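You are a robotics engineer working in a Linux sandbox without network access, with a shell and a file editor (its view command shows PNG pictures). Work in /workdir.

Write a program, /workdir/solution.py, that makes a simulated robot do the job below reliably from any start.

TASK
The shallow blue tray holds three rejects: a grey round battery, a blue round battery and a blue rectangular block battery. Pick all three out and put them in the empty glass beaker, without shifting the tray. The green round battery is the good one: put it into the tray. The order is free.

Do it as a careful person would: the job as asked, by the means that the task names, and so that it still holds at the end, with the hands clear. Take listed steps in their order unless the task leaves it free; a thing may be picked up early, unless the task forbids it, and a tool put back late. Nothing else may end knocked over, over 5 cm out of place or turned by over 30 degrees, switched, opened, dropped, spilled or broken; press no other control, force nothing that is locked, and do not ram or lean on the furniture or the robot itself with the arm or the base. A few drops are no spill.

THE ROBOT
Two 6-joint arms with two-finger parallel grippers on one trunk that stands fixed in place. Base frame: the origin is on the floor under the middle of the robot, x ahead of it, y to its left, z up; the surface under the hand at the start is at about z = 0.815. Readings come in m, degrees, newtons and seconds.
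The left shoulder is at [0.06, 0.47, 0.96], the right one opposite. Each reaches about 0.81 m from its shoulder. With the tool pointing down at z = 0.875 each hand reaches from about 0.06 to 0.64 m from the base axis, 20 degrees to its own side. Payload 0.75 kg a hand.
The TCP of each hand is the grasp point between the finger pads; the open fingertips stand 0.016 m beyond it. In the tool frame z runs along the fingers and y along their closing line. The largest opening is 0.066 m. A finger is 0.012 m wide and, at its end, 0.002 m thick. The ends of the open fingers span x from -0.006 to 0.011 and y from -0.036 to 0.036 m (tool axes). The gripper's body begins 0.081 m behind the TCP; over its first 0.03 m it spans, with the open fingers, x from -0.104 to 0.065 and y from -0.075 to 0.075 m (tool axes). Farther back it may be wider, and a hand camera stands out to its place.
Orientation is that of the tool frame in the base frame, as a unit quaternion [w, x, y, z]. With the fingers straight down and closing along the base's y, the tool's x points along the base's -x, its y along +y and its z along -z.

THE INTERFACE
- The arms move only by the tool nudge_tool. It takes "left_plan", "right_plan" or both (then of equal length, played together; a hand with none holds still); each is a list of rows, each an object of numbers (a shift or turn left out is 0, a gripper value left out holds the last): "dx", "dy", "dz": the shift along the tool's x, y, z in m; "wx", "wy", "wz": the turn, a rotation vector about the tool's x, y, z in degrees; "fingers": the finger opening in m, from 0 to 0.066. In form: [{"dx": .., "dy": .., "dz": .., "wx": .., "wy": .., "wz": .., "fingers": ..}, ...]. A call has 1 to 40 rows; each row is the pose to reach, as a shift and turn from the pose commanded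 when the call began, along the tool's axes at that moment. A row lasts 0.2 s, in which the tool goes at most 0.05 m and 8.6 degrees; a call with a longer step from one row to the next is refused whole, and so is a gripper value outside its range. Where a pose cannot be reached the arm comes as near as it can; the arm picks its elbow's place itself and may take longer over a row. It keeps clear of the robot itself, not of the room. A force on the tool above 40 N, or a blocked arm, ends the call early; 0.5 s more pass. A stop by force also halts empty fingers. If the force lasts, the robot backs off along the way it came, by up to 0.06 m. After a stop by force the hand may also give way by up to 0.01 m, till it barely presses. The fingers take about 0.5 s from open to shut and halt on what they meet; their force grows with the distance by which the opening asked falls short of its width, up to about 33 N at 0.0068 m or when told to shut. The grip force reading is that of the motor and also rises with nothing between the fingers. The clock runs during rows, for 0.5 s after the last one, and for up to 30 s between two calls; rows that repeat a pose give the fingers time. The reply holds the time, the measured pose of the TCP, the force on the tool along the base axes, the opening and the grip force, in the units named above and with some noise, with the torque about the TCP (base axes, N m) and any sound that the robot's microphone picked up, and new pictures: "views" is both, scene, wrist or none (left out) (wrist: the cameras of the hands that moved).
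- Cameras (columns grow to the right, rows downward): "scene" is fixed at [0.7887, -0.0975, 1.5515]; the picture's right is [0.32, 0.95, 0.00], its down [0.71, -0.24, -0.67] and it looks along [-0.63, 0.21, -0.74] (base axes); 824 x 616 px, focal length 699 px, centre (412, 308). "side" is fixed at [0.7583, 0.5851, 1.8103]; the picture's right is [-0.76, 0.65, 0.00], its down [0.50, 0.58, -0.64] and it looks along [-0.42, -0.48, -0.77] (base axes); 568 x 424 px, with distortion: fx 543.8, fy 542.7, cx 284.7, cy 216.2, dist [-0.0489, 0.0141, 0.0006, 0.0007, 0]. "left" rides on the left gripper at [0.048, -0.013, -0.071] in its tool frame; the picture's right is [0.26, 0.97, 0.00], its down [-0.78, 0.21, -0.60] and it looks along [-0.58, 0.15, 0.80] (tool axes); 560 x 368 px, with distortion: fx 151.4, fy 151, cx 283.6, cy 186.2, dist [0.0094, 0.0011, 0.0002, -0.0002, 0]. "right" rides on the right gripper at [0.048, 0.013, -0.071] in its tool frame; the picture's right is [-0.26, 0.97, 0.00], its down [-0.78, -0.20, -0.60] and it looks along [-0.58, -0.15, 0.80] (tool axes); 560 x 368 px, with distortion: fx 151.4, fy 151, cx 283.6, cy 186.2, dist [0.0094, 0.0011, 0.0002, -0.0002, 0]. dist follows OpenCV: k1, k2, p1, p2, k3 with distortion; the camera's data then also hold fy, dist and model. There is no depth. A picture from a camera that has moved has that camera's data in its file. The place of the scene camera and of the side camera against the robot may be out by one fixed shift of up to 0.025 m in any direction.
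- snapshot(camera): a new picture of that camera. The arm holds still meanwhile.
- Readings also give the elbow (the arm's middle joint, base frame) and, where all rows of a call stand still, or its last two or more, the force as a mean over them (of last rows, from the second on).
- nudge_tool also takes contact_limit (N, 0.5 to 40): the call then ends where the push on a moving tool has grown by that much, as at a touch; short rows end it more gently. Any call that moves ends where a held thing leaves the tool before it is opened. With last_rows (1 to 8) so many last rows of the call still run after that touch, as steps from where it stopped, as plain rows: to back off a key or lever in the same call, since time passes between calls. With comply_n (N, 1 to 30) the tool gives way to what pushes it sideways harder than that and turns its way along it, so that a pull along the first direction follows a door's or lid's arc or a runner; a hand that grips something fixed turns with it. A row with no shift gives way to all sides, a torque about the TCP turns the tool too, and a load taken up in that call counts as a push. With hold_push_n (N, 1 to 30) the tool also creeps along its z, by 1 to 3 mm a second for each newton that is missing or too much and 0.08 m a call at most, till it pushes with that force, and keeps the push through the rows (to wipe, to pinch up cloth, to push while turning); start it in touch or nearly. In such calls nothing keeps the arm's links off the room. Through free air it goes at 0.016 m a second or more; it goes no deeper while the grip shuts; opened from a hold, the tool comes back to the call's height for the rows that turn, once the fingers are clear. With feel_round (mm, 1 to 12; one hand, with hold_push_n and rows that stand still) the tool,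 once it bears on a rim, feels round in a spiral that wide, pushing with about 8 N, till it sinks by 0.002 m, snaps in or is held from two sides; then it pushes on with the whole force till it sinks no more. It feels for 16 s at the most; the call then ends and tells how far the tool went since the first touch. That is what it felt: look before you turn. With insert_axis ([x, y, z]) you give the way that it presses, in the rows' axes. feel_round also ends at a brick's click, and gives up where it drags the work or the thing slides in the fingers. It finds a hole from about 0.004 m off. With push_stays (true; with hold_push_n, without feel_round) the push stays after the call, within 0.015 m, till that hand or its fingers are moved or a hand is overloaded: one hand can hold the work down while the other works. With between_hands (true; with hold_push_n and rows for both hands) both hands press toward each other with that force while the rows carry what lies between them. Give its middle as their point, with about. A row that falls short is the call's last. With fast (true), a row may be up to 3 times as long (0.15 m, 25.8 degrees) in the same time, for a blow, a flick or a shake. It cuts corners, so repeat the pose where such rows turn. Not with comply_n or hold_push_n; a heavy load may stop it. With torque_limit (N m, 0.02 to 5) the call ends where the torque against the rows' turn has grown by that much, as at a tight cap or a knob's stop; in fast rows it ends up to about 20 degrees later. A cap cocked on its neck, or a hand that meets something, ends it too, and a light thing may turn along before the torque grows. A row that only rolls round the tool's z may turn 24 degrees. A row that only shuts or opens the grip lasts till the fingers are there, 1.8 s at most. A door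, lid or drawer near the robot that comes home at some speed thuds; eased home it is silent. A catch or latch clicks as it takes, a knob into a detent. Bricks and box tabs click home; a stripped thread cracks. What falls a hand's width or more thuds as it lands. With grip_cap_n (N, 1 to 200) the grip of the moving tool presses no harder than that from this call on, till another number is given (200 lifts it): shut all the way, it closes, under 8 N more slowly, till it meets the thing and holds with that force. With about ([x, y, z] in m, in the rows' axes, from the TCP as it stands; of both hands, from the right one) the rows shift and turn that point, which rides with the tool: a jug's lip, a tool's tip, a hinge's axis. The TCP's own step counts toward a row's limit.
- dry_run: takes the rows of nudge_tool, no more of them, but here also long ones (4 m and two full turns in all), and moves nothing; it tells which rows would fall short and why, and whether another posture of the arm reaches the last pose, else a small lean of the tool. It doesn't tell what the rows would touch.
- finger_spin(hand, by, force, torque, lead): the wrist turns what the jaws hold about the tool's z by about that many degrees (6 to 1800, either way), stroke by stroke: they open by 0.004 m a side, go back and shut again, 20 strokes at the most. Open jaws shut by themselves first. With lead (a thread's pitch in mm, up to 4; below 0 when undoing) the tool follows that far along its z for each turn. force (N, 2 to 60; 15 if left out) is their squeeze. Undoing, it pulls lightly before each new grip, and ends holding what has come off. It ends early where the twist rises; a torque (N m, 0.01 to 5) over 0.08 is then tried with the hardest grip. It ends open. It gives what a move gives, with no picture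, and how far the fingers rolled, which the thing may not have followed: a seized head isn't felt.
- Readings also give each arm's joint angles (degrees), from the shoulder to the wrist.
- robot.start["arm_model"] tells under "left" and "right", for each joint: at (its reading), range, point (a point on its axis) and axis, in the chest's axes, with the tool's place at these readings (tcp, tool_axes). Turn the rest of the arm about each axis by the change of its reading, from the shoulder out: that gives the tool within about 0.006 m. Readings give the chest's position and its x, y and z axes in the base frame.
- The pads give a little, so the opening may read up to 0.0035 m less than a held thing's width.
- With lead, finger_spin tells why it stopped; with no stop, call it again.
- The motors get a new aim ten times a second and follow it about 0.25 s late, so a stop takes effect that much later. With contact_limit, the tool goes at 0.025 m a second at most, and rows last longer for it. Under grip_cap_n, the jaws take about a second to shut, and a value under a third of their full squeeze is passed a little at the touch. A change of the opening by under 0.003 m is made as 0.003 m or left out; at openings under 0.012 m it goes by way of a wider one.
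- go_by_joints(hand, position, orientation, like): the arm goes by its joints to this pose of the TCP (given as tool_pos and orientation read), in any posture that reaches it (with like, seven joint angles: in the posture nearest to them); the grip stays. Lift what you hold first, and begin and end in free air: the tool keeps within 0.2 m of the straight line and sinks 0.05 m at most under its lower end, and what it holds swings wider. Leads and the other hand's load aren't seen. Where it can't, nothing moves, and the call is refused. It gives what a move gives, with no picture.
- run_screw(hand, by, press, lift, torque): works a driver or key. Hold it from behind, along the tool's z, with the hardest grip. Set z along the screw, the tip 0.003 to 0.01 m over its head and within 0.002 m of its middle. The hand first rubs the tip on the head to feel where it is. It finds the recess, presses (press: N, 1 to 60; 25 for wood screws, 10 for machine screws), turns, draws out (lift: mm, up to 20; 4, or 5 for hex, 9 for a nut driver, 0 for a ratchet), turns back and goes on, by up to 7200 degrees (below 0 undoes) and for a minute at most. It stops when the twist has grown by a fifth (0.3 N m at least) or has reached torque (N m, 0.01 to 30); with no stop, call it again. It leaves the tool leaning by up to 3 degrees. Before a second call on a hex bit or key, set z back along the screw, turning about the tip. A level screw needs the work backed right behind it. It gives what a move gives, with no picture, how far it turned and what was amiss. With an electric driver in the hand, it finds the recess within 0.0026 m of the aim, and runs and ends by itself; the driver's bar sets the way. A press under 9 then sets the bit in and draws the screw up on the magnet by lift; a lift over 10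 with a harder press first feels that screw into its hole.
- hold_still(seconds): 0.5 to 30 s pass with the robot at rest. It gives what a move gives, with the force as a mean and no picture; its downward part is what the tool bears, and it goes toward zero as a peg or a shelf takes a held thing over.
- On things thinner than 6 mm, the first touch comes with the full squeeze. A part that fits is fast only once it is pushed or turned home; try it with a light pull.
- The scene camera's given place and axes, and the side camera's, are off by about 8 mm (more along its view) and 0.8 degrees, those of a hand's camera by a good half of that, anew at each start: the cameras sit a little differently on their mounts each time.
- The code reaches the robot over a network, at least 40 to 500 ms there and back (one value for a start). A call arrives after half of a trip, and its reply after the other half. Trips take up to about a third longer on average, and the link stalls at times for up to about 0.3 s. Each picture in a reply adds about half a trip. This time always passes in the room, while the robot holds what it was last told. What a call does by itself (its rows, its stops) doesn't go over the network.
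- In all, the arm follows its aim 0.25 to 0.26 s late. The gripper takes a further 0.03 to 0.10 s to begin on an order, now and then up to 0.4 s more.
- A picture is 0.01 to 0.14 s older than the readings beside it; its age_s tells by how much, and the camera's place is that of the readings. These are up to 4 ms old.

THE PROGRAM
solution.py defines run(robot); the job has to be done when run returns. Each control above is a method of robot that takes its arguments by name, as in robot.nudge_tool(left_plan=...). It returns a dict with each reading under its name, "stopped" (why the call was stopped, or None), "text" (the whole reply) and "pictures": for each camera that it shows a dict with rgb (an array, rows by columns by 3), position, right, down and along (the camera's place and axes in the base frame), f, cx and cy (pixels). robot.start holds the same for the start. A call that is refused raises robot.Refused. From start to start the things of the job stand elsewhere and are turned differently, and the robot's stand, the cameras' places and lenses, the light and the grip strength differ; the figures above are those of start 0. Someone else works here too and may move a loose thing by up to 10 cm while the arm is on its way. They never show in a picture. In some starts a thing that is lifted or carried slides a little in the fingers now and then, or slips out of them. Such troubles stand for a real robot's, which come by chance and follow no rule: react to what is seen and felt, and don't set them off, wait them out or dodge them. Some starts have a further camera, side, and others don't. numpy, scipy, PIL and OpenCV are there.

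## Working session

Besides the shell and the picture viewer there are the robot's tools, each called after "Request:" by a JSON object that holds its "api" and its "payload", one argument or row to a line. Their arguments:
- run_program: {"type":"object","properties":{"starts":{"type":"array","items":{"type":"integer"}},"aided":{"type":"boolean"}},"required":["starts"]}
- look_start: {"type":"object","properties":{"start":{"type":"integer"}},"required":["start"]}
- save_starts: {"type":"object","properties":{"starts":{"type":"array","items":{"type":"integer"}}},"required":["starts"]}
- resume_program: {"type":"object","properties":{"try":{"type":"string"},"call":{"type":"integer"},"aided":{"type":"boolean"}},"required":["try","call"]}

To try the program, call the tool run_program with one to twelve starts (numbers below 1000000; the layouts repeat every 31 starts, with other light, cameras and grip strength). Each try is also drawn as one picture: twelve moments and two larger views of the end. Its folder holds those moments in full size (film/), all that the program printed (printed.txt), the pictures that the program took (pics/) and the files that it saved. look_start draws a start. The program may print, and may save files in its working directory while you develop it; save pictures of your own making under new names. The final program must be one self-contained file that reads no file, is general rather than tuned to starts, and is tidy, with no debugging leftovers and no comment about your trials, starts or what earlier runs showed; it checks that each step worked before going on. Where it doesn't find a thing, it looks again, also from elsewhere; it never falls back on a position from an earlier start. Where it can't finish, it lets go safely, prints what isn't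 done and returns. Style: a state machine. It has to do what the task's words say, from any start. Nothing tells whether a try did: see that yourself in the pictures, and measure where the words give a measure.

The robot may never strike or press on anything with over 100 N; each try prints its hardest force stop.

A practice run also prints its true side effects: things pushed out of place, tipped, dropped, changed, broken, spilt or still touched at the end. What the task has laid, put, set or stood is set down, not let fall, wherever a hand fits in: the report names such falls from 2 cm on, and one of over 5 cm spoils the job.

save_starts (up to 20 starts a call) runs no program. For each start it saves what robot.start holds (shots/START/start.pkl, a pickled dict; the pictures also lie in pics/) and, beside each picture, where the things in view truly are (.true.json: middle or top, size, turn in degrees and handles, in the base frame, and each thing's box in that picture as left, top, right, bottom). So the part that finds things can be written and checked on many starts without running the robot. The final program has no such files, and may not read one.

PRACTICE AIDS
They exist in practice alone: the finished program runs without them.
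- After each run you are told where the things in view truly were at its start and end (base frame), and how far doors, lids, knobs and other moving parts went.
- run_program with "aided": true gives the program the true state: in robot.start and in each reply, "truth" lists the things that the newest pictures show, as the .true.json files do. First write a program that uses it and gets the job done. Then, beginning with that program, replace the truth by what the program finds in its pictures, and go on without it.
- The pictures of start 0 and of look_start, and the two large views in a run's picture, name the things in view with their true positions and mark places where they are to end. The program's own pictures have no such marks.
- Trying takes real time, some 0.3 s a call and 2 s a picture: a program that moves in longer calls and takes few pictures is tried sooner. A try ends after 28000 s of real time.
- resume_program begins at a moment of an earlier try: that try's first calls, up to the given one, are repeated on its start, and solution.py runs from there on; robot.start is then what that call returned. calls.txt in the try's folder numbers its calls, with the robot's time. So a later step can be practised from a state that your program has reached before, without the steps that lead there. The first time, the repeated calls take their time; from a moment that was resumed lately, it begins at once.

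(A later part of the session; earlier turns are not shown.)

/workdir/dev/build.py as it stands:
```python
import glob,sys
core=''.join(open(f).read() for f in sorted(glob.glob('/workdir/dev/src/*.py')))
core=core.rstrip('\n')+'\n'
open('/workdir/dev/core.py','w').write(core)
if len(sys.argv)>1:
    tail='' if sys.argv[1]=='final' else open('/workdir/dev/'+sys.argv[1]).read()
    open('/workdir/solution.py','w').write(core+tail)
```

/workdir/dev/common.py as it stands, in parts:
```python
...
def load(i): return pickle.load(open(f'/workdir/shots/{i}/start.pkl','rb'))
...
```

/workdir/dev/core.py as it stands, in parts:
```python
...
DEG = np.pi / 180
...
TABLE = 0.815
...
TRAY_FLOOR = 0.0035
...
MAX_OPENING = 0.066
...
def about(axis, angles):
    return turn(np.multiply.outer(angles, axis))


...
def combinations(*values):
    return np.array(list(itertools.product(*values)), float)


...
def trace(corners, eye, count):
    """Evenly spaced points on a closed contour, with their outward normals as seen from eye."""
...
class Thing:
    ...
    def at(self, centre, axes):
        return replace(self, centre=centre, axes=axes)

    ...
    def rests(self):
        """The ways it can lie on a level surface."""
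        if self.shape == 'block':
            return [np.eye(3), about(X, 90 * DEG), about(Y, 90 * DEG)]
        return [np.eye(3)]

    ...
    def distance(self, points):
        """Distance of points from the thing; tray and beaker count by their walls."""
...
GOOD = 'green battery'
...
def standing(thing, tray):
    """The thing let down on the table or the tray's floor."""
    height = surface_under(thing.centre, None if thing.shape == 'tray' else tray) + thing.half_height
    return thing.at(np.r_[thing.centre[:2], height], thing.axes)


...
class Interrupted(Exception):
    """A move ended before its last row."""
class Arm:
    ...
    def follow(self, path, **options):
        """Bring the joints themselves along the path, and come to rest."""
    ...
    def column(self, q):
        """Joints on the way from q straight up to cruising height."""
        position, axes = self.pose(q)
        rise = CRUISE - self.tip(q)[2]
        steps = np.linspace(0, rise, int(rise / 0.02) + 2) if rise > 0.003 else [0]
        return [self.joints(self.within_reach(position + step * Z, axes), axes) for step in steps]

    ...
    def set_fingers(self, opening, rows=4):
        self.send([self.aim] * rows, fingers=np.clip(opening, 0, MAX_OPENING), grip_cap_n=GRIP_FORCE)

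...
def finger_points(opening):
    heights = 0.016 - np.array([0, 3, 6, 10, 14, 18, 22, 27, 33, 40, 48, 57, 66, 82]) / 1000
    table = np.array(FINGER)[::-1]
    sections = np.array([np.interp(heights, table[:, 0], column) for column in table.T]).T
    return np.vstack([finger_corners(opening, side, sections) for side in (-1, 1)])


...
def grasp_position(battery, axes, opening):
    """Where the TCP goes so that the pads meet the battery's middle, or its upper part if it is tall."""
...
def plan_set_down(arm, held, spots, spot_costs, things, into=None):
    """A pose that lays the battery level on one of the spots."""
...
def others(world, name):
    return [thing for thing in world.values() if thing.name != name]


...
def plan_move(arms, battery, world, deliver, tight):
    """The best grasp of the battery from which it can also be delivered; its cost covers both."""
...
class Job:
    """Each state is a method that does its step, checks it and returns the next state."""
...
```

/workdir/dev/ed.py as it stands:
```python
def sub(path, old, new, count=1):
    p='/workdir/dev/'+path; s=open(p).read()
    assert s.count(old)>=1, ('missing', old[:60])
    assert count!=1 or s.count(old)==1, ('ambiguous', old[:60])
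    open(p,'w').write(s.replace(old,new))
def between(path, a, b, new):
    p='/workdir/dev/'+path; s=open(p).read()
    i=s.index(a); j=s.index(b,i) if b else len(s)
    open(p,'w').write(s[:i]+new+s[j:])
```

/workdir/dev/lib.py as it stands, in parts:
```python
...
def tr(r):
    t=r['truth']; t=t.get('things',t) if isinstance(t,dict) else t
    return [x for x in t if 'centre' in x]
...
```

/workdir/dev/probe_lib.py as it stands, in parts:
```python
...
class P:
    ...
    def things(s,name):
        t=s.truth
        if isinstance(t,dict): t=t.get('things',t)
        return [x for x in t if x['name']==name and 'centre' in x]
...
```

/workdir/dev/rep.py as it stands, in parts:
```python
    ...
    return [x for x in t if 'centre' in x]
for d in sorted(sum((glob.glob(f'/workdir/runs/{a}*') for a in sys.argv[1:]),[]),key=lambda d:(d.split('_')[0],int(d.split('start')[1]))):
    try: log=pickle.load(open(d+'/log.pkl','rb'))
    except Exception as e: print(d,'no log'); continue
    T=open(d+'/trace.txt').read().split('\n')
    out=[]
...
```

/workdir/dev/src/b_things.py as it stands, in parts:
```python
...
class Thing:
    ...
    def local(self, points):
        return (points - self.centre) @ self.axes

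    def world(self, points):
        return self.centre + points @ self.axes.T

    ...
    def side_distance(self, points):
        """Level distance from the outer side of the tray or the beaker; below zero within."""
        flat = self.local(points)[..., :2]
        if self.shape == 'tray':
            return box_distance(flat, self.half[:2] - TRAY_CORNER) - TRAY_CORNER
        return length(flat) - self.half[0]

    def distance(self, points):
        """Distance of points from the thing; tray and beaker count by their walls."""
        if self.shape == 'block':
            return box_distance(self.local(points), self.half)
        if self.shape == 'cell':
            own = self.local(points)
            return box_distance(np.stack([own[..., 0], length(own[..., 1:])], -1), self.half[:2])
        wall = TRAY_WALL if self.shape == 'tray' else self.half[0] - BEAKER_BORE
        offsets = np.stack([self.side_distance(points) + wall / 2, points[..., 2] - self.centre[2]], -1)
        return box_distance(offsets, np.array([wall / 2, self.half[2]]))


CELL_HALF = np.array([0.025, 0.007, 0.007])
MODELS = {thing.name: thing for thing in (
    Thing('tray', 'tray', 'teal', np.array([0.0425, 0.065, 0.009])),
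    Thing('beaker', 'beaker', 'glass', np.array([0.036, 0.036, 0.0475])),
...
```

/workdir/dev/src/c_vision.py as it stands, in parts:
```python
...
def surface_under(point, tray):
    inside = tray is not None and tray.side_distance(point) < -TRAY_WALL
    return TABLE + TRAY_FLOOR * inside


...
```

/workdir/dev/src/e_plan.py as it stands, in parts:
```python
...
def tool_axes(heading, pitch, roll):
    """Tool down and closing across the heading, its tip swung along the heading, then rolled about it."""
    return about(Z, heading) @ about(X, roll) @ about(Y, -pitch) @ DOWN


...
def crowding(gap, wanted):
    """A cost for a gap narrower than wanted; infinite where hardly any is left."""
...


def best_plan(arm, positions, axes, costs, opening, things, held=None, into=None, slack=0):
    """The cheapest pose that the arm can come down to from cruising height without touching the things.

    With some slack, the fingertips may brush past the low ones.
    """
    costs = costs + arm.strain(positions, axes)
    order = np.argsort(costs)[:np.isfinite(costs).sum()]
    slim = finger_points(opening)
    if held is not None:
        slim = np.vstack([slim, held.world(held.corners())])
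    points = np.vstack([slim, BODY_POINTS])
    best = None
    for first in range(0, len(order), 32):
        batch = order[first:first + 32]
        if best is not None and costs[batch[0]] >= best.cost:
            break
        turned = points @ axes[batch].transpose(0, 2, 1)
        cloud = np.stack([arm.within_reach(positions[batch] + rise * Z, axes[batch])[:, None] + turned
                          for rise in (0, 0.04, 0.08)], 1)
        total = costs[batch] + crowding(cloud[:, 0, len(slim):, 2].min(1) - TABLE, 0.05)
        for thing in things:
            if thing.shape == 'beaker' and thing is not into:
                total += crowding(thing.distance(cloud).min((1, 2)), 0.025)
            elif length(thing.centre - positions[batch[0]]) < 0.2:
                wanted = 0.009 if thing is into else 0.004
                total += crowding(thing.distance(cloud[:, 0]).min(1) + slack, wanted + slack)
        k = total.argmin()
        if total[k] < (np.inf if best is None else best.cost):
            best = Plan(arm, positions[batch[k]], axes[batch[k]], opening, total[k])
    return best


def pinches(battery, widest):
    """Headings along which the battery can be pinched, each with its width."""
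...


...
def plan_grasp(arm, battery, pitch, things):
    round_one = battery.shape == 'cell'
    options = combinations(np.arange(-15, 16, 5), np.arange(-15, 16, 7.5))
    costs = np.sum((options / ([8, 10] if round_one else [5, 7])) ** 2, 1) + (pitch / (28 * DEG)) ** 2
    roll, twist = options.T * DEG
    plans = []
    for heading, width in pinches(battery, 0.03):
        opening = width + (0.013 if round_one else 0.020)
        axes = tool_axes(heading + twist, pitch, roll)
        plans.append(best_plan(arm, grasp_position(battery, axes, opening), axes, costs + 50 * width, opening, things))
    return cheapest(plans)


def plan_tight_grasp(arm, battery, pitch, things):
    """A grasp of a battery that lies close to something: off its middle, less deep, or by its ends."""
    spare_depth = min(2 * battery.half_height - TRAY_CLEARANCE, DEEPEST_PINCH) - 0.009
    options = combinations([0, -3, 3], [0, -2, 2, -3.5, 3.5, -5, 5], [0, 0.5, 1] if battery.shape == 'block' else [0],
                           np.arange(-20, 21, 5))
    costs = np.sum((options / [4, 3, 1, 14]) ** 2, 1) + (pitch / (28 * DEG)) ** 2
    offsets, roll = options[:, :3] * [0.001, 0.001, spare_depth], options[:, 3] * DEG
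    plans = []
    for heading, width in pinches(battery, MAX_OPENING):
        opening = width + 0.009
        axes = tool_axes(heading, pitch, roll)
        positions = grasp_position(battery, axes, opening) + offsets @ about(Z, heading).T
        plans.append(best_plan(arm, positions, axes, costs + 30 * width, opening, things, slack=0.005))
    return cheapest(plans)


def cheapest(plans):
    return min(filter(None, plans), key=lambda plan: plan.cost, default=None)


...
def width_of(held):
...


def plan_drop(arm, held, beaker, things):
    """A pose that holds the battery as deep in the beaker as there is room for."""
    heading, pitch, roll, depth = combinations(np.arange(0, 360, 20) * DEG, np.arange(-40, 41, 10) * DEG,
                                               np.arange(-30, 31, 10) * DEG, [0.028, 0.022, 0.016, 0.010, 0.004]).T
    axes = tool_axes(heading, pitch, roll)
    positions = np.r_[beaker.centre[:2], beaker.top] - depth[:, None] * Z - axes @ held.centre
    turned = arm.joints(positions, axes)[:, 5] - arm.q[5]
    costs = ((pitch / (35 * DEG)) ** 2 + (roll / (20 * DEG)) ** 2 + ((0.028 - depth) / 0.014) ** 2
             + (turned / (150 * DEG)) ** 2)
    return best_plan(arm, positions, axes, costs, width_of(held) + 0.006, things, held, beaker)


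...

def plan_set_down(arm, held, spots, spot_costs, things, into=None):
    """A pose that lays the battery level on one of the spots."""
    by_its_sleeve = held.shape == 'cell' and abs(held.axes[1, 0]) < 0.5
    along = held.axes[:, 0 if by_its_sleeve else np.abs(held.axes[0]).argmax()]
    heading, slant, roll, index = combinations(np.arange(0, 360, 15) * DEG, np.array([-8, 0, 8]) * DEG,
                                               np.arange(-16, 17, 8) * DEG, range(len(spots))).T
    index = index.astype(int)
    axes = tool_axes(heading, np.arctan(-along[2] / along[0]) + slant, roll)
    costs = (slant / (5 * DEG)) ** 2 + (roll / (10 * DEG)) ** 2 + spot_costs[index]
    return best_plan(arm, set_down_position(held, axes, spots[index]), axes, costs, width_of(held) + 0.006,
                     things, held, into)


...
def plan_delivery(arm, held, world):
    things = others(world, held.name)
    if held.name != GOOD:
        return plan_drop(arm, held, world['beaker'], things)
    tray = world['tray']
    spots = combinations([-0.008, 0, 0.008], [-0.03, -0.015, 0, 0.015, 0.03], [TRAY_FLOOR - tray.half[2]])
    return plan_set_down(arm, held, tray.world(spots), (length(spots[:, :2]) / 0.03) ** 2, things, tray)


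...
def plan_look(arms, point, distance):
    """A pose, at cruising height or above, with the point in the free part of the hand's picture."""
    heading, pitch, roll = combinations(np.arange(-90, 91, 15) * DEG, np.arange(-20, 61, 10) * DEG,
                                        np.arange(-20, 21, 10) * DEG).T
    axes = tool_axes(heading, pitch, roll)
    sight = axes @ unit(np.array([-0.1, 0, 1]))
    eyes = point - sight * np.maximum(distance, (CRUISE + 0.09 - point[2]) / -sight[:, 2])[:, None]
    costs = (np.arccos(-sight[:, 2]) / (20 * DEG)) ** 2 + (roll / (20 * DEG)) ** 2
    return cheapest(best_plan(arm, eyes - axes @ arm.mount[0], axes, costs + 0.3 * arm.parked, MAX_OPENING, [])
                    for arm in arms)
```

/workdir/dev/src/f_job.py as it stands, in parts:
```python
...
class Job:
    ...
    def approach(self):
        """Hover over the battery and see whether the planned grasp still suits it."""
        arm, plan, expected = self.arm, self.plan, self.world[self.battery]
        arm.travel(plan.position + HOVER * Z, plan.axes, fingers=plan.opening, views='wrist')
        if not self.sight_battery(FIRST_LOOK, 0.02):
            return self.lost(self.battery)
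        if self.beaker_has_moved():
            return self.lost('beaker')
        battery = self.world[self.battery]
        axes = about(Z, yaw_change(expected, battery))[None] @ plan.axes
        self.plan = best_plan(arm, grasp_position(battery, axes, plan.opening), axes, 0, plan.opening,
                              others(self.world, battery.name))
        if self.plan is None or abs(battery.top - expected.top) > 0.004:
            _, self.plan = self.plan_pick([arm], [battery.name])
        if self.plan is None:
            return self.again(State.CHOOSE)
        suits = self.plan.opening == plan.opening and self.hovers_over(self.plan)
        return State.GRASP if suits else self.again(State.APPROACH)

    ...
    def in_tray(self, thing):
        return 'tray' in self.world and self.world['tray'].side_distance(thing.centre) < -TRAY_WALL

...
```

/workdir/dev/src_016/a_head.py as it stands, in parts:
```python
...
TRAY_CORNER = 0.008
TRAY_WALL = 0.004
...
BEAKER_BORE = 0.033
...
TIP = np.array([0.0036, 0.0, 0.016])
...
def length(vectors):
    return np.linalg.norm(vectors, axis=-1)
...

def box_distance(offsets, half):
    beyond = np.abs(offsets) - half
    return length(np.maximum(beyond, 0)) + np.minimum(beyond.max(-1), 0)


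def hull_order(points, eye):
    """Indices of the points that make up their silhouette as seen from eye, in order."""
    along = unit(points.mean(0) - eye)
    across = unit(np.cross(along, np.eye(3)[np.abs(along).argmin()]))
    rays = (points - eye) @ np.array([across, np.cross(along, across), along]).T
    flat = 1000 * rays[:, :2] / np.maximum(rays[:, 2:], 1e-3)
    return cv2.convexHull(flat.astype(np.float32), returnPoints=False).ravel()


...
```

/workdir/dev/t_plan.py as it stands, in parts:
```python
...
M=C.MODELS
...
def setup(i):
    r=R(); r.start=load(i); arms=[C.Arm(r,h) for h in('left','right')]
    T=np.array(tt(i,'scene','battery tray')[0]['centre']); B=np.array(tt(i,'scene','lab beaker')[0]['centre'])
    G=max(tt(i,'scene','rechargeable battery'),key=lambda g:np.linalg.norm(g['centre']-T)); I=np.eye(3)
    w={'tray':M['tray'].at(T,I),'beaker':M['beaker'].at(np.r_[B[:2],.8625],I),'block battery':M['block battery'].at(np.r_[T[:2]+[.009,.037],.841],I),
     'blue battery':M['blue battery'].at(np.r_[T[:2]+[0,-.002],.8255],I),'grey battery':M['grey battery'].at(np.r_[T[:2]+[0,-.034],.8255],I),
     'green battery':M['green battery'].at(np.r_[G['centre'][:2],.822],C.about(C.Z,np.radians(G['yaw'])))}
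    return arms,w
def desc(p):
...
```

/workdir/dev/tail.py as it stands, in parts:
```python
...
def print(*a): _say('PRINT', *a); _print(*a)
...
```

```bash
cd /workdir/dev; cat > t_tight.py <<'E'
from t_plan import *
def relay(arm,held,world):
    spots=C.combinations([.36,.4],[-.04,0,.04],[C.TABLE]); return C.plan_set_down(arm,held,spots,np.zeros(len(spots)),C.others(world,held.name))
for i in map(int,sys.argv[1:]):
  arms,w=setup(i); T=w['tray'].centre
  for n in('block battery','blue battery'): del w[n]
  for name,x,y,yaw,rest in [('grey battery',0,-.049,6,0),('grey battery',0,-.054,0,0),('grey battery',.008,-.054,0,0),('grey battery',.0135,-.054,0,0),('grey battery',-.0315,0,90,0),('grey battery',.0315,0,90,0),('grey battery',.0315,.035,90,0),('block battery',.0255,.038,0,1),('block battery',.0295,.038,90,2)]:
    th=M[name].at(T+[x,y,0],C.about(C.Z,np.radians(yaw))@M[name].rests()[rest]); th=C.standing(th,w['tray']); ww={**w,name:th}
    if name[0]=='b': del ww['grey battery']
    t0=time.time(); p=C.plan_move(arms,th,ww,C.plan_delivery,False); t1=time.time(); s=''
    if p is None:
        p=C.plan_move(arms,th,ww,relay,True)
        if p: s=f'open {p.opening*1000:.0f} off {(p.position-C.grasp_position(th,p.axes,p.opening))*1000} gap {w["tray"].distance(p.position+C.finger_points(p.opening)@p.axes.T).min()*1000:.1f}'
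    print(i,name[:5],x,y,yaw,desc(p),s,f'{t1-t0:.0f}+{time.time()-t1:.0f}s')
E
python t_tight.py 29 24
```

```text
29 grey  0 -0.049 6 l 24/  5 c 4.0 open 59 off [2. 0. 0.] gap 1.1 0+2s
29 grey  0 -0.054 0 l 30/  0 c 4.8  1+0s
29 grey  0.008 -0.054 0 l 36/  0 c 4.9  1+0s
29 grey  0.0135 -0.054 0 l 36/  0 c 5.0  1+0s
29 grey  -0.0315 0 90 l  6/  0 c 3.5  1+0s
29 grey  0.0315 0 90 l 24/  0 c 4.3  0+0s
29 grey  0.0315 0.035 90 l 18/  0 c 3.9  0+0s
29 block 0.0255 0.038 0 l 12/  0 c 5.1  2+0s
29 block 0.0295 0.038 90 l 18/  0 c 3.5  1+0s
24 grey  0 -0.049 6 r 24/  0 c 5.6 open 23 off [-0.  2.  0.] gap -1.4 0+1s
24 grey  0 -0.054 0 r-24/  0 c 5.7  1+0s
24 grey  0.008 -0.054 0 r 30/  0 c 5.9  1+0s
24 grey  0.0135 -0.054 0 r 30/  0 c 5.9  1+0s
24 grey  -0.0315 0 90 l 36/  0 c 4.9  1+0s
24 grey  0.0315 0 90 l 42/  5 c11.7  0+0s
24 grey  0.0315 0.035 90 l 36/  5 c 7.9  0+0s
24 block 0.0255 0.038 0 l 36/  5 c 7.7  1+0s
24 block 0.0295 0.038 90 l 36/  5 c 6.9  1+0s
```

```bash
cd /workdir/dev; python - <<'E'
from ed import *
between('src/a_head.py',"def box_distance","def hull_order",'''def corner_distance(beyond):
    """Distance from a solid with square corners, given how far the point is beyond each of its faces."""
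    return length(np.maximum(beyond, 0)) + np.minimum(beyond.max(-1), 0)


''')
b='src/b_things.py'
sub(b,"box_distance(flat, self.half[:2] - TRAY_CORNER) - TRAY_CORNER","corner_distance(np.abs(flat) - self.half[:2] + TRAY_CORNER) - TRAY_CORNER")
between(b,"    def distance(self","\n\nCELL_HALF",'''    def distance(self, points, origin):
        """Distance of points from the thing. Of the tray, all counts that lies beyond its wall as seen from origin."""
        own = np.abs(self.local(points))
        if self.shape == 'block':
            return corner_distance(own - self.half)
        if self.shape == 'cell':
            return corner_distance(np.stack([own[..., 0], length(own[..., 1:])], -1) - self.half[:2])
        side = self.side_distance(points)
        if self.shape == 'tray':
            side = np.where(self.side_distance(origin) < -TRAY_WALL / 2, -side - TRAY_WALL, side)
        else:
            side = np.maximum(side, BEAKER_BORE - self.half[0] - side)
        return corner_distance(np.stack([side, points[..., 2] - self.top], -1))
''')
e='src/e_plan.py'
between(e,"        for thing in things:\n            if thing.shape == 'beaker' and","        k = total.argmin()",'''        tips = (positions[batch] + axes[batch] @ TIP)[:, None]
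        for thing in things:
            if thing.shape == 'beaker' and thing is not into:
                total += crowding(thing.distance(cloud, tips).min((1, 2)), 0.025)
            elif length(thing.centre - positions[batch[0]]) < 0.2:
                wanted = 0.009 if thing is into else 0.004
                total += crowding(thing.distance(cloud[:, 0], tips).min(1) + slack, wanted + slack)
''')
E
grep -n "box_distance" src/*.py; python build.py; sed -i 's/@p.axes.T).min()/@p.axes.T,th.centre).min()/' t_tight.py; python t_tight.py 29 24 2; python t_plan.py 2 13 30
```

```text
29 grey  0 -0.049 6 l 24/  5 c 4.0 open 59 off [2. 0. 0.] gap 1.1 0+2s
29 grey  0 -0.054 0 l 24/  5 c 3.4 open 59 off [2. 0. 0.] gap 2.2 0+2s
29 grey  0.008 -0.054 0 l 24/ 15 c 3.6 open 59 off [0. 0. 0.] gap 3.2 0+2s
29 grey  0.0135 -0.054 0 l 24/ 15 c 3.5 open 59 off [0. 0. 0.] gap 3.5 0+2s
29 grey  -0.0315 0 90 l -0/ -5 c 2.6 open 59 off [3. 0. 0.] gap 2.9 1+2s
29 grey  0.0315 0 90 l 24/ -5 c 2.7 open 59 off [0. 0. 0.] gap 2.9 0+1s
29 grey  0.0315 0.035 90 l 24/ 15 c 4.2 open 59 off [0. 0. 0.] gap 3.5 0+1s
29 block 0.0255 0.038 0 l -0/ 15 c 3.1 open 35 off [0. 0. 6.] gap 3.1 0+3s
29 block 0.0295 0.038 90 l 12/  5 c 2.0 open 27 off [ 0.  0. 11.] gap 4.7 0+1s
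24 grey  0 -0.049 6 r 24/ -5 c 6.9 open 59 off [-0.  3.  0.] gap -0.5 0+1s
24 grey  0 -0.054 0 r 24/ -5 c 6.2 open 59 off [0. 3. 0.] gap -0.9 0+1s
24 grey  0.008 -0.054 0 r 24/ -5 c 7.1 open 59 off [-2.  3.  0.] gap -0.9 0+1s
24 grey  0.0135 -0.054 0 r 24/-10 c 7.5 open 59 off [0. 3. 0.] gap -1.7 0+1s
24 grey  -0.0315 0 90 r 24/ 10 c 7.5 open 59 off [ 3. -0.  0.] gap -1.7 0+2s
24 grey  0.0315 0 90 r 36/ 15 c 4.9 open 59 off [0. 0. 0.] gap 7.8 0+1s
24 grey  0.0315 0.035 90 r 36/ 20 c 7.3 open 59 off [0. 0. 0.] gap 8.3 0+1s
24 block 0.0255 0.038 0 l 36/ 15 c 6.3 open 35 off [0. 0. 6.] gap 3.1 0+2s
24 block 0.0295 0.038 90 l-36/-10 c 4.7 open 27 off [ 0.  0. 11.] gap 6.9 0+1s
2 grey  0 -0.049 6 r 36/  0 c10.5 open 23 off [-1.  5.  0.] gap -1.8 0+0s
2 grey  0 -0.054 0 r 48/-20 c13.8 open 59 off [ 0. -3.  0.] gap -11.5 0+1s
2 grey  0.008 -0.054 0 r 48/-20 c13.8 open 59 off [ 0. -3.  0.] gap -11.5 0+0s
2 grey  0.0135 -0.054 0 r 48/-20 c13.8 open 59 off [ 0. -3.  0.] gap -11.5 0+0s
2 grey  -0.0315 0 90 r 48/ 20 c16.1 open 59 off [-3. -2.  0.] gap -11.5 0+1s
2 grey  0.0315 0 90 r-36/-20 c 9.5 open 59 off [-3.  0.  0.] gap 5.9 0+0s
2 grey  0.0315 0.035 90 l 36/ 20 c16.1 open 23 off [-3.  0.  0.] gap -2.2 0+0s
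2 block 0.0255 0.038 0 l 36/ 20 c 9.7 open 35 off [0. 0. 3.] gap 2.9 0+1s
2 block 0.0295 0.038 90 l 36/ 20 c 8.6 open 27 off [0. 0. 5.] gap 5.7 0+0s
 2 | l 48/  5 c11.3 > 20/  0 d16 | l 42/  0 c12.0 > -0/  0 d16 | r 36/  5 c10.6 > 40/  0 | r 36/  0 c 4.3 > 36/  0 2s r-20/ 20 l-10/  0
13 | l 18/ -5 c 4.0 > 20/  0 d16 | l -6/ 15 c 8.7 > 10/  0 d16 | r -6/-10 c 6.0 > -0/  0 | r-30/  0 c 3.3 >-30/  8 5s r-20/  0 r-10/  0
30 | l 12/  0 c 1.9 > -0/  0 d16 | l 18/  0 c 2.5 > -0/  0 d16 | l 24/  0 c 2.7 > -0/  0 | r 36/  0 c10.1 > 44/  0 2s l-10/-10 l -0/  0
```

```bash
cd /workdir/dev; python - <<'E'
from ed import *
b='src/b_things.py'
sub(b,'''    def distance(self, points, origin):
        """Distance of points from the thing. Of the tray, all counts that lies beyond its wall as seen from origin."""''','''    def surrounds(self, point):
        return self.shape in ('tray', 'beaker') and self.side_distance(point) < -TRAY_WALL

    def distance(self, points, within):
        """Distance of points from the thing; from within the tray, from all that lies beyond its wall."""''')
between(b,"        if self.shape == 'tray':\n            side = np.where","        return corner_distance(np.stack([side",'''        if within:
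            side = -side - TRAY_WALL if self.shape == 'tray' else np.maximum(side, BEAKER_BORE - self.half[0] - side)
''')
e='src/e_plan.py'
sub(e,"things, held=None, into=None, slack=0):","things, spot, held=None, slack=0):")
sub(e,'''    """The cheapest pose that the arm can come down to from cruising height without touching the things.

    With some slack, the fingertips may brush past the low ones.''','''    """The cheapest pose at the spot that the arm can come down to without touching the things.

    With some slack, the fingertips may brush past the low ones.''')
between(e,"        tips = (positions[batch]","        k = total.argmin()",'''        for thing in things:
            within = thing.surrounds(spot)
            if thing.shape == 'beaker' and not within:
                total += crowding(thing.distance(cloud, within).min((1, 2)), 0.025)
            elif length(thing.centre - positions[batch[0]]) < 0.2:
                wanted = 0.009 if within and held is not None else 0.004
                total += crowding(thing.distance(cloud[:, 0], within).min(1) + slack, wanted + slack)
''')
sub(e,"        plans.append(best_plan(arm, grasp_position(battery, axes, opening), axes, costs + 50 * width, opening, things))",
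"        positions = grasp_position(battery, axes, opening)\n        plans.append(best_plan(arm, positions, axes, costs + 50 * width, opening, things, battery.centre))")
between(e,"    options = combinations([0, -3, 3]","def cheapest",'''    options = combinations([0, -3, 3], [0, -2, 2, -3.5, 3.5, -5, 5], [0, 0.5, 1] if battery.shape == 'block' else [0],
                           np.linspace(-5, 5, 9))
    costs = np.sum((options / [4, 3, 1, 3.5]) ** 2, 1) + (pitch / (28 * DEG)) ** 2
    offsets, step_between_tips = options[:, :3] * [0.001, 0.001, spare_depth], options[:, 3] * 0.001
    plans = []
    for heading, width in pinches(battery, MAX_OPENING):
        opening = width + 0.009
        axes = tool_axes(heading, pitch, np.arcsin(step_between_tips / width))
        positions = grasp_position(battery, axes, opening) + offsets @ about(Z, heading).T
        plans.append(best_plan(arm, positions, axes, costs + 30 * width, opening, things, battery.centre, slack=0.005))
    return cheapest(plans)


''')
sub(e,"width_of(held) + 0.006, things, held, beaker)","width_of(held) + 0.006, things, beaker.centre, held)")
sub(e,"def plan_set_down(arm, held, spots, spot_costs, things, into=None):","def plan_set_down(arm, held, spots, spot_costs, things):")
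sub(e,"                     things, held, into)","                     things, spots[0], held)")
sub(e,"** 2, things, tray)","** 2, things)")
sub(e,"MAX_OPENING, [])\n","MAX_OPENING, [], point)\n")
f='src/f_job.py'
sub(f,"others(self.world, battery.name))\n        if self.plan is None or abs","others(self.world, battery.name), battery.centre)\n        if self.plan is None or abs")
sub(f,"self.world['tray'].side_distance(thing.centre) < -TRAY_WALL","self.world['tray'].surrounds(thing.centre)")
sub('src/c_vision.py',"""    inside = tray is not None and tray.side_distance(point) < -TRAY_WALL
    return TABLE + TRAY_FLOOR * inside""","""    return TABLE + TRAY_FLOOR * (tray is not None and tray.surrounds(point))""")
E
python build.py; sed -i 's/@p.axes.T,th.centre).min()/@p.axes.T,True).min()/' t_tight.py; python t_tight.py 29 24 2; python t_plan.py 2 13 30
```

```text
29 grey  0 -0.049 6 l 24/ -1 c 3.4 open 59 off [0. 0. 0.] gap 2.0 0+2s
29 grey  0 -0.054 0 l 24/  4 c 4.5 open 59 off [2. 0. 0.] gap 2.2 0+2s
29 grey  0.008 -0.054 0 l 24/  3 c 6.7 open 59 off [-4. -0.  0.] gap 0.2 0+2s
29 grey  0.0135 -0.054 0 l 12/-21 c 8.0 open 23 off [0. 5. 0.] gap -0.5 0+2s
29 grey  -0.0315 0 90 l 12/  0 c 3.0 open 59 off [3. 0. 0.] gap 1.8 1+2s
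29 grey  0.0315 0 90 l 24/  0 c 2.9 open 59 off [-3.  0.  0.] gap 4.8 0+1s
29 grey  0.0315 0.035 90 l -0/ 21 c 7.8 open 23 off [-5.  0.  0.] gap -0.5 0+2s
29 block 0.0255 0.038 0 l -0/ 11 c 5.1 open 35 off [0. 0. 6.] gap 0.9 0+5s
29 block 0.0295 0.038 90 l 12/  4 c 2.0 open 27 off [ 0.  0. 11.] gap 4.3 0+1s
24 grey  0 -0.049 6 r 36/-10 c 7.5 open 23 off [-0.  3.  0.] gap -0.7 0+1s
24 grey  0 -0.054 0 r 24/ -1 c 6.7 open 59 off [0. 3. 0.] gap -0.1 0+1s
24 grey  0.008 -0.054 0 r 24/ -3 c 8.4 open 59 off [-3.  3.  0.] gap -0.2 0+1s
24 grey  0.0135 -0.054 0 r 36/-10 c13.2 open 23 off [0. 5. 0.] gap -2.6 0+1s
24 grey  -0.0315 0 90 r 36/  0 c 8.5 open 59 off [ 3. -0.  0.] gap -1.6 0+2s
24 grey  0.0315 0 90 r 24/-21 c 9.9 open 23 off [-5.  0.  0.] gap -0.5 0+1s
24 grey  0.0315 0.035 90 l 24/ 21 c12.0 open 23 off [-5.  0.  0.] gap -0.5 0+2s
24 block 0.0255 0.038 0 l 36/ 11 c 8.4 open 35 off [0. 0. 6.] gap 0.9 0+2s
24 block 0.0295 0.038 90 l-36/ -8 c 5.0 open 27 off [ 0.  0. 11.] gap 6.0 0+1s
2 grey  0 -0.049 6 r 36/  0 c10.5 open 23 off [-1.  5.  0.] gap -1.8 0+0s
2 grey  0 -0.054 0 r 48/-16 c21.7 open 23 off [-3.  5.  0.] gap -2.0 0+1s
2 grey  0.008 -0.054 0 NONE          0+0s
2 grey  0.0135 -0.054 0 NONE          0+0s
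2 grey  -0.0315 0 90 NONE          0+1s
2 grey  0.0315 0 90 r 48/-21 c21.9 open 23 off [-3. -3.  0.] gap -2.0 0+0s
2 grey  0.0315 0.035 90 l 36/ 21 c16.2 open 23 off [-3.  0.  0.] gap -2.0 0+0s
2 block 0.0255 0.038 0 l 48/ 11 c17.2 open 35 off [-5.  3.  6.] gap 0.9 0+0s
2 block 0.0295 0.038 90 l 48/ 16 c11.3 open 27 off [ 0.  0. 11.] gap 9.5 0+0s
 2 | l 48/  5 c11.3 > 20/  0 d16 | l 42/  0 c12.0 > -0/  0 d16 | r 36/  5 c10.6 > 40/  0 | r 36/  0 c 4.3 > 36/  0 2s r-20/ 20 l-10/  0
13 | l 18/ -5 c 4.0 > 20/  0 d16 | l -6/ 15 c 8.7 > 10/  0 d16 | r -6/-10 c 6.0 > -0/  0 | r-30/  0 c 3.3 >-30/  8 5s r-20/  0 r-10/  0
30 | l 12/  0 c 1.9 > -0/  0 d16 | l 18/  0 c 2.5 > -0/  0 d16 | l 24/  0 c 2.7 > -0/  0 | r 36/  0 c10.1 > 44/  0 3s l-10/-10 l -0/  0
```

```bash
cd /workdir/dev; cat tail.py > tail_slip.py; cat >> tail_slip.py <<'E'
_DROPPED = []
_carry = Job.carry
def _slipping(j):
    if j.battery not in _DROPPED and j.battery != GOOD:
        _DROPPED.append(j.battery)
        a = j.arm; up = a.column(a.q); rng = np.random.default_rng(int(abs(a.q.sum()) * 1e6))
        a.follow(up[1:rng.integers(3, 8)])
        a.set_fingers(a.opening + 0.01); a.set_fingers(0)
        raise Interrupted('inj')
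    return _carry(j)
Job.carry = _slipping
E
cat > fin.py <<'E'
# end state of runs from the truth: python fin.py 018
from lib import *
for d in sorted(sum((glob.glob(f'/workdir/runs/{a}*') for a in sys.argv[1:]),[])):
    log=pickle.load(open(d+'/log.pkl','rb')); T=open(d+'/trace.txt').read().split('\n'); print(d.split('/')[-1])
    for l in T:
        if 'RECOVER -> SURVEY' in l:
            i=int(l[1:l.index(']')]); seen={}
            for n,r,k in log[i+1:i+5]:
                if r.get('truth') and len(tr(r))>len(seen): seen=tr(r)
            t=[x for x in seen if x['name']=='battery tray']
            if t: print('  ',i,l.split()[5],[(x['name'][:5],*np.round((np.array(x['centre'])-[*t[0]['centre'][:2],.8185])*1000).astype(int).tolist(),round(x['yaw']),round(x.get('tilt',0))) for x in seen if x['name'].endswith('battery')])
E
python build.py tail_slip.py
```

```text
(no output)
```

Request:
{"api": "run_program", "payload": {
  "starts": [31,32,34,35,36,37],
  "aided": true
}}

```text
start 31: the program ran to its end; ended at 747 s after 243 calls; force stops 0; side effects: none; picture: runs/018_start31/film.png
truly, at the start (base frame, m): block battery middle [0.499, 0.137, 0.843], turned 0.0 degrees; lab beaker middle [0.385, 0.142, 0.862], turned 156.0 degrees; rechargeable battery middle [0.49, 0.066, 0.826], turned 0.0 degrees; rechargeable battery middle [0.49, 0.098, 0.826], turned 0.0 degrees; rechargeable battery middle [0.297, -0.14, 0.822], turned -19.0 degrees; battery tray top [0.49, 0.1, 0.818], turned -90.0 degrees; battery tray middle [0.49, 0.1, 0.824], turned -90.0 degrees; tester spring contact middle [0.571, 0.207, 0.841], slid to -0.0 (shut 0.0, open 0.004); cross screwdriver middle [0.55, -0.13, 0.83], turned -84.0 degrees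; battery tester middle [0.62, 0.2, 0.829], turned -98.0 degrees; test key middle [0.642, 0.197, 0.844], slid to -0.0 (shut 0.0, open 0.002)
truly, at the end (base frame, m): block battery middle [0.474, 0.127, 0.828], turned 0.0 degrees; lab beaker middle [0.375, 0.07, 0.862], turned 156.0 degrees; rechargeable battery middle [0.49, 0.064, 0.826], turned 0.0 degrees; rechargeable battery middle [0.49, 0.096, 0.826], turned 0.0 degrees; rechargeable battery middle [0.297, -0.14, 0.822], turned -19.0 degrees; battery tray top [0.49, 0.1, 0.818], turned -90.0 degrees; spray bottle trigger middle [0.64, -0.423, 1.04], turned to -0.0 degrees (shut 0.0, open 20.0); music kit middle [0.359, -0.684, 0.827], turned -90.0 degrees; spray bottle middle [0.627, -0.389, 0.95], turned 110.0 degrees; kitchen scale tare button middle [0.564, 0.515, 0.834], slid to -0.0 (shut 0.0, open 0.002); plywood offcut middle [0.57, 0.46, 0.818], turned -40.0 degrees; tester spring contact middle [0.571, 0.207, 0.841], slid to -0.0 (shut 0.0, open 0.004)
truly, parts that move: tester spring contact slides from 0 (shut) to 4 (open) mm: -0 at the start, -0 to -0 on the way, -0 at the end; test key slides from 0 (shut) to 2 (open) mm: -0 at the start, -0 to -0 on the way, -0 at the end; kitchen scale tare button slides from 0 (shut) to 2 (open) mm: -0 at the start, -0 to -0 on the way, -0 at the end; spray bottle trigger turns from 0 (shut) to 20 (open) degrees: -0 at the start, -0 to -0 on the way, -0 at the end; right spring contact slides from 0 (shut) to 4 (open) mm: -0 at the start, -0 to -0 on the way, -0 at the end; left spring contact slides from 0 (shut) to 4 (open) mm: -0 at the start, -0 to -0 on the way, -0 at the end
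solution.py:1570: RuntimeWarning: invalid value encountered in arccos
  '' if _s.name not in ('CHOOSE', 'CARRY') or not j.plan else f'cost {j.plan.cost:.1f} lean {np.degrees(np.arccos(-j.plan.axes[2,2])):.0f} roll {np.degrees(np.arcsin(j.plan.axes[2,1])):.0f}',
Setback: carry was cut short: inj
Setback: the beaker is no longer where it was
Not done: the block battery is not in its place (too many setbacks).
Not done: the blue battery is not in its place (too many setbacks).
Not done: the grey battery is not in its place (too many setbacks).
Not done: the green battery is not in its place (too many setbacks).

start 32: the program ran to its end; ended at 494 s after 220 calls; force stops 0; side effects: none; picture: runs/018_start32/film.png
truly, at the start (base frame, m): block battery middle [0.449, -0.013, 0.843], turned 0.0 degrees; lab beaker middle [0.26, -0.09, 0.862], turned -29.0 degrees; rechargeable battery middle [0.44, -0.084, 0.826], turned 0.0 degrees; rechargeable battery middle [0.44, -0.052, 0.826], turned 0.0 degrees; rechargeable battery middle [0.322, -0.188, 0.822], turned -10.0 degrees; battery tray top [0.44, -0.05, 0.818], turned -90.0 degrees; cross screwdriver middle [0.5, -0.28, 0.83], turned -84.0 degrees; battery tray middle [0.44, -0.05, 0.824], turned -90.0 degrees; tester spring contact middle [0.521, 0.057, 0.841], slid to -0.0 (shut 0.0, open 0.004); battery tester middle [0.57, 0.05, 0.829], turned -98.0 degrees; test key middle [0.592, 0.047, 0.844], slid to -0.0 (shut 0.0, open 0.002); printed gear middle [0.62, -0.25, 0.826], turned -90.0 degrees; failed print middle [0.61, -0.18, 0.823], turned -90.0 degrees; spray bottle middle [0.577, -0.539, 0.95], turned 110.0 degrees; right spring contact middle [0.611, 0.182, 0.841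], slid to -0.0 (shut 0.0, open 0.004); soldered prototype board middle [0.64, -0.38, 0.821], turned -76.0 degrees
truly, at the end (base frame, m): block battery middle [0.257, -0.094, 0.843], turned 5.0 degrees; lab beaker middle [0.256, -0.095, 0.862], turned -30.0 degrees; rechargeable battery middle [0.249, -0.118, 0.844], turned -169.0 degrees; rechargeable battery middle [0.267, -0.11, 0.844], turned -143.0 degrees; rechargeable battery middle [0.442, -0.049, 0.826], turned 148.0 degrees; battery tray top [0.44, -0.05, 0.818], turned -90.0 degrees; kitchen scale tare button middle [0.514, 0.365, 0.834], slid to -0.0 (shut 0.0, open 0.002); spray bottle trigger middle [0.59, -0.573, 1.04], turned to -0.0 degrees (shut 0.0, open 20.0); spray bottle middle [0.577, -0.539, 0.95], turned 110.0 degrees; plywood offcut middle [0.52, 0.31, 0.818], turned -40.0 degrees; cross screwdriver middle [0.5, -0.28, 0.83], turned -84.0 degrees; kitchen scale middle [0.6, 0.42, 0.824], turned -90.0 degrees
truly, parts that move: tester spring contact slides from 0 (shut) to 4 (open) mm: -0 at the start, -0 to -0 on the way, -0 at the end; test key slides from 0 (shut) to 2 (open) mm: -0 at the start, -0 to -0 on the way, -0 at the end; right spring contact slides from 0 (shut) to 4 (open) mm: -0 at the start, -0 to -0 on the way, -0 at the end; kitchen scale tare button slides from 0 (shut) to 2 (open) mm: -0 at the start, -0 to -0 on the way, -0 at the end; spray bottle trigger turns from 0 (shut) to 20 (open) degrees: -0 at the start, -0 to -0 on the way, -0 at the end; left spring contact slides from 0 (shut) to 4 (open) mm: -0 at the start, -0 to -0 on the way, -0 at the end; charger switch turns from -12 (shut) to 12 (open) degrees: -12 at the start, -12 to -12 on the way, -12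 at the end
Setback: carry was cut short: inj
Setback: carry was cut short: inj
Setback: carry was cut short: inj
Setback: the green battery is no longer where it was
Done: the three rejects are in the beaker and the green battery is in the tray.

start 34: the program ran to its end; ended at 407 s after 203 calls; force stops 0; side effects: none; picture: runs/018_start34/film.png
truly, at the start (base frame, m): block battery middle [0.449, -0.013, 0.843], turned 0.0 degrees; lab beaker middle [0.251, -0.088, 0.862], turned 150.0 degrees; rechargeable battery middle [0.44, -0.084, 0.826], turned 0.0 degrees; rechargeable battery middle [0.44, -0.052, 0.826], turned 0.0 degrees; rechargeable battery middle [0.353, -0.248, 0.822], turned -118.0 degrees; battery tray top [0.44, -0.05, 0.818], turned -90.0 degrees; cross screwdriver middle [0.5, -0.28, 0.83], turned -84.0 degrees; battery tray middle [0.44, -0.05, 0.824], turned -90.0 degrees; tester spring contact middle [0.521, 0.057, 0.841], slid to -0.0 (shut 0.0, open 0.004); battery tester middle [0.57, 0.05, 0.829], turned -98.0 degrees; test key middle [0.592, 0.047, 0.844], slid to -0.0 (shut 0.0, open 0.002); printed gear middle [0.62, -0.25, 0.826], turned -90.0 degrees; failed print middle [0.61, -0.18, 0.823], turned -90.0 degrees; spray bottle middle [0.577, -0.539, 0.95], turned 110.0 degrees; right spring contact middle [0.611, 0.182, 0.841], slid to -0.0 (shut 0.0, open 0.004); plywood offcut middle [0.52, 0.31, 0.818], turned -40.0 degrees
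truly, at the end (base frame, m): block battery middle [0.257, -0.106, 0.843], turned 31.0 degrees; lab beaker middle [0.249, -0.091, 0.862], turned 149.0 degrees; rechargeable battery middle [0.241, -0.081, 0.826], turned 32.0 degrees; rechargeable battery middle [0.249, -0.093, 0.826], turned 32.0 degrees; rechargeable battery middle [0.438, -0.059, 0.826], turned -136.0 degrees; battery tray top [0.44, -0.05, 0.818], turned -90.0 degrees; kitchen scale tare button middle [0.514, 0.365, 0.834], slid to -0.0 (shut 0.0, open 0.002); spray bottle trigger middle [0.59, -0.573, 1.04], turned to -0.0 degrees (shut 0.0, open 20.0); spray bottle middle [0.577, -0.539, 0.95], turned 110.0 degrees; plywood offcut middle [0.52, 0.31, 0.818], turned -40.0 degrees; cross screwdriver middle [0.5, -0.28, 0.83], turned -84.0 degrees; kitchen scale middle [0.6, 0.42, 0.824], turned -90.0 degrees
truly, parts that move: tester spring contact slides from 0 (shut) to 4 (open) mm: -0 at the start, -0 to -0 on the way, -0 at the end; test key slides from 0 (shut) to 2 (open) mm: -0 at the start, -0 to -0 on the way, -0 at the end; right spring contact slides from 0 (shut) to 4 (open) mm: -0 at the start, -0 to -0 on the way, -0 at the end; kitchen scale tare button slides from 0 (shut) to 2 (open) mm: -0 at the start, -0 to -0 on the way, -0 at the end; spray bottle trigger turns from 0 (shut) to 20 (open) degrees: -0 at the start, -0 to -0 on the way, -0 at the end; left spring contact slides from 0 (shut) to 4 (open) mm: -0 at the start, -0 to -0 on the way, -0 at the end
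Setback: carry was cut short: stopped in row 5 (right hand): the held thing left the tool; the commanded pose is now the measured one
Setback: carry was cut short: inj
Setback: carry was cut short: inj
Setback: carry was cut short: stopped in row 5 (right hand): the held thing left the tool; the commanded pose is now the measured one
Done: the three rejects are in the beaker and the green battery is in the tray.

start 35: the program ran to its end; ended at 834 s after 327 calls; force stops 1, the hardest at 40 N; side effects: charger was pushed out of place; picture: runs/018_start35/film.png
truly, at the start (base frame, m): block battery middle [0.499, -0.013, 0.843], turned 0.0 degrees; lab beaker middle [0.327, -0.148, 0.862], turned -175.0 degrees; rechargeable battery middle [0.49, -0.084, 0.826], turned 0.0 degrees; rechargeable battery middle [0.49, -0.052, 0.826], turned 0.0 degrees; rechargeable battery middle [0.457, -0.263, 0.822], turned 114.0 degrees; battery tray top [0.49, -0.05, 0.818], turned -90.0 degrees; battery tray middle [0.49, -0.05, 0.824], turned -90.0 degrees; tester spring contact middle [0.571, 0.057, 0.841], slid to -0.0 (shut 0.0, open 0.004); cross screwdriver middle [0.55, -0.28, 0.83], turned -84.0 degrees; battery tester middle [0.62, 0.05, 0.829], turned -98.0 degrees; test key middle [0.642, 0.047, 0.844], slid to -0.0 (shut 0.0, open 0.002)
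truly, at the end (base frame, m): block battery middle [0.311, -0.146, 0.832], turned 26.0 degrees; lab beaker middle [0.323, -0.151, 0.862], turned -173.0 degrees; rechargeable battery middle [0.482, -0.238, 0.822], turned 1.0 degrees; rechargeable battery middle [0.326, -0.157, 0.826], turned 57.0 degrees; rechargeable battery middle [0.455, -0.264, 0.822], turned 114.0 degrees; battery tray top [0.49, -0.051, 0.818], turned -90.0 degrees; kitchen scale tare button middle [0.564, 0.365, 0.834], slid to -0.0 (shut 0.0, open 0.002); spray bottle middle [0.624, -0.546, 0.95], turned 117.0 degrees; cross screwdriver middle [0.55, -0.28, 0.83], turned -84.0 degrees; plywood offcut middle [0.57, 0.31, 0.818], turned -40.0 degrees
truly, parts that move: tester spring contact slides from 0 (shut) to 4 (open) mm: -0 at the start, -0 to -0 on the way, -0 at the end; test key slides from 0 (shut) to 2 (open) mm: -0 at the start, -0 to -0 on the way, -0 at the end; kitchen scale tare button slides from 0 (shut) to 2 (open) mm: -0 at the start, -0 to -0 on the way, -0 at the end; spray bottle trigger turns from 0 (shut) to 20 (open) degrees: -0 at the start, -0 to -0 on the way, -0 at the end; right spring contact slides from 0 (shut) to 4 (open) mm: -0 at the start, -0 to 3.5 on the way, -0 at the end; left spring contact slides from 0 (shut) to 4 (open) mm: -0 at the start, -0 to -0 on the way, -0 at the end; charger switch turns from -12 (shut) to 12 (open) degrees: -12 at the start, -12 to -12 on the way, -12 at the end
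Setback: carry was cut short: inj
Setback: carry was cut short: inj
Setback: grasp was cut short: stopped in row 3 (right hand): the force on the tool passed its limit at 40 N (the readings are from after the stop); the commanded pose is now the measured one
Setback: carry was cut short: inj
Setback: the grey battery is no longer where it was
Setback: the grey battery is no longer where it was
Setback: carry was cut short: stopped in row 11 (left hand): the held thing left the tool; the commanded pose is now the measured one
Setback: the grey battery is no longer where it was
Setback: the grey battery is no longer where it was
Setback: the grey battery is no longer where it was
Setback: the grey battery is no longer where it was
Setback: the grey battery is no longer where it was
Setback: the grey battery is no longer where it was
Setback: the grey battery is no longer where it was
Not done: the grey battery is not in its place (too many setbacks).
Not done: the green battery is not in its place (too many setbacks).

start 36: the program ran to its end; ended at 458 s after 214 calls; force stops 0; side effects: none; picture: runs/018_start36/film.png
truly, at the start (base frame, m): block battery middle [0.499, 0.137, 0.843], turned 0.0 degrees; lab beaker middle [0.377, 0.224, 0.862], turned 28.0 degrees; rechargeable battery middle [0.49, 0.066, 0.826], turned 0.0 degrees; rechargeable battery middle [0.49, 0.098, 0.826], turned 0.0 degrees; rechargeable battery middle [0.473, -0.07, 0.822], turned -39.0 degrees; battery tray top [0.49, 0.1, 0.818], turned -90.0 degrees; cross screwdriver middle [0.55, -0.13, 0.83], turned -84.0 degrees; battery tray middle [0.49, 0.1, 0.824], turned -90.0 degrees; tester spring contact middle [0.571, 0.207, 0.841], slid to -0.0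 (shut 0.0, open 0.004)
truly, at the end (base frame, m): block battery middle [0.369, 0.222, 0.852], turned -57.0 degrees; lab beaker middle [0.377, 0.224, 0.862], turned 28.0 degrees; rechargeable battery middle [0.499, 0.104, 0.826], turned -80.0 degrees; battery tray top [0.49, 0.1, 0.818], turned -90.0 degrees; spray bottle trigger middle [0.64, -0.423, 1.04], turned to -0.0 degrees (shut 0.0, open 20.0); music kit middle [0.359, -0.684, 0.827], turned -90.0 degrees; kitchen scale tare button middle [0.564, 0.515, 0.834], slid to -0.0 (shut 0.0, open 0.002); plywood offcut middle [0.57, 0.46, 0.818], turned -40.0 degrees; spray bottle middle [0.627, -0.389, 0.95], turned 110.0 degrees; tester spring contact middle [0.571, 0.207, 0.841], slid to -0.0 (shut 0.0, open 0.004)
truly, parts that move: tester spring contact slides from 0 (shut) to 4 (open) mm: -0 at the start, -0 to -0 on the way, -0 at the end; kitchen scale tare button slides from 0 (shut) to 2 (open) mm: -0 at the start, -0 to -0 on the way, -0 at the end; spray bottle trigger turns from 0 (shut) to 20 (open) degrees: -0 at the start, -0 to -0 on the way, -0 at the end; test key slides from 0 (shut) to 2 (open) mm: -0 at the start, -0 to -0 on the way, -0 at the end; right spring contact slides from 0 (shut) to 4 (open) mm: -0 at the start, -0 to -0 on the way, -0 at the end; left spring contact slides from 0 (shut) to 4 (open) mm: -0 at the start, -0 to -0 on the way, -0 at the end; charger switch turns from -12 (shut) to 12 (open) degrees: -12 at the start, -12 to -12 on the way, -12 at the end
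Setback: carry was cut short: inj
Setback: carry was cut short: inj
Setback: carry was cut short: inj
Done: the three rejects are in the beaker and the green battery is in the tray.

start 37: the program ran to its end; ended at 428 s after 229 calls; force stops 0; side effects: none; picture: runs/018_start37/film.png
truly, at the start (base frame, m): block battery middle [0.499, 0.087, 0.843], turned 0.0 degrees; lab beaker middle [0.373, 0.141, 0.862], turned 92.0 degrees; rechargeable battery middle [0.49, 0.016, 0.826], turned 0.0 degrees; rechargeable battery middle [0.49, 0.048, 0.826], turned 0.0 degrees; rechargeable battery middle [0.278, -0.037, 0.822], turned -99.0 degrees; battery tray top [0.49, 0.05, 0.818], turned -90.0 degrees; tester spring contact middle [0.571, 0.157, 0.841], slid to -0.0 (shut 0.0, open 0.004); battery tray middle [0.49, 0.05, 0.824], turned -90.0 degrees; cross screwdriver middle [0.55, -0.18, 0.83], turned -84.0 degrees; plywood offcut middle [0.57, 0.41, 0.818], turned -40.0 degrees; battery tester middle [0.62, 0.15, 0.829], turned -98.0 degrees; test key middle [0.642, 0.147, 0.844], slid to -0.0 (shut 0.0, open 0.002); kitchen scale tare button middle [0.564, 0.465, 0.834], slid to -0.0 (shut 0.0, open 0.002); right spring contact middle [0.661, 0.282, 0.841], slid to -0.0 (shut 0.0, open 0.004); left spring contact middle [0.661, 0.318, 0.841], slid to -0.0 (shut 0.0, open 0.004)
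truly, at the end (base frame, m): block battery middle [0.375, 0.138, 0.843], turned -39.0 degrees; lab beaker middle [0.364, 0.148, 0.862], turned 94.0 degrees; rechargeable battery middle [0.354, 0.168, 0.857], turned 155.0 degrees; rechargeable battery middle [0.492, 0.048, 0.826], turned -42.0 degrees; battery tray top [0.49, 0.05, 0.818], turned -90.0 degrees; spray bottle trigger middle [0.64, -0.473, 1.04], turned to -0.0 degrees (shut 0.0, open 20.0); kitchen scale tare button middle [0.564, 0.465, 0.834], slid to -0.0 (shut 0.0, open 0.002); spray bottle middle [0.627, -0.439, 0.95], turned 110.0 degrees; plywood offcut middle [0.57, 0.41, 0.818], turned -40.0 degrees; music kit middle [0.359, -0.734, 0.827], turned -90.0 degrees
truly, parts that move: tester spring contact slides from 0 (shut) to 4 (open) mm: -0 at the start, -0 to -0 on the way, -0 at the end; test key slides from 0 (shut) to 2 (open) mm: -0 at the start, -0 to -0 on the way, -0 at the end; kitchen scale tare button slides from 0 (shut) to 2 (open) mm: -0 at the start, -0 to -0 on the way, -0 at the end; right spring contact slides from 0 (shut) to 4 (open) mm: -0 at the start, -0 to -0 on the way, -0 at the end; left spring contact slides from 0 (shut) to 4 (open) mm: -0 at the start, -0 to -0 on the way, -0 at the end; spray bottle trigger turns from 0 (shut) to 20 (open) degrees: -0 at the start, -0 to -0 on the way, -0 at the end; charger switch turns from -12 (shut) to 12 (open) degrees: -12 at the start, -12 to -12 on the way, -12 at the end
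Setback: carry was cut short: inj
Setback: carry was cut short: inj
Setback: carry was cut short: inj
Setback: carry was cut short: stopped in row 5 (left hand): the held thing left the tool; the commanded pose is now the measured one
Done: the three rejects are in the beaker and the green battery is in the tray.
```

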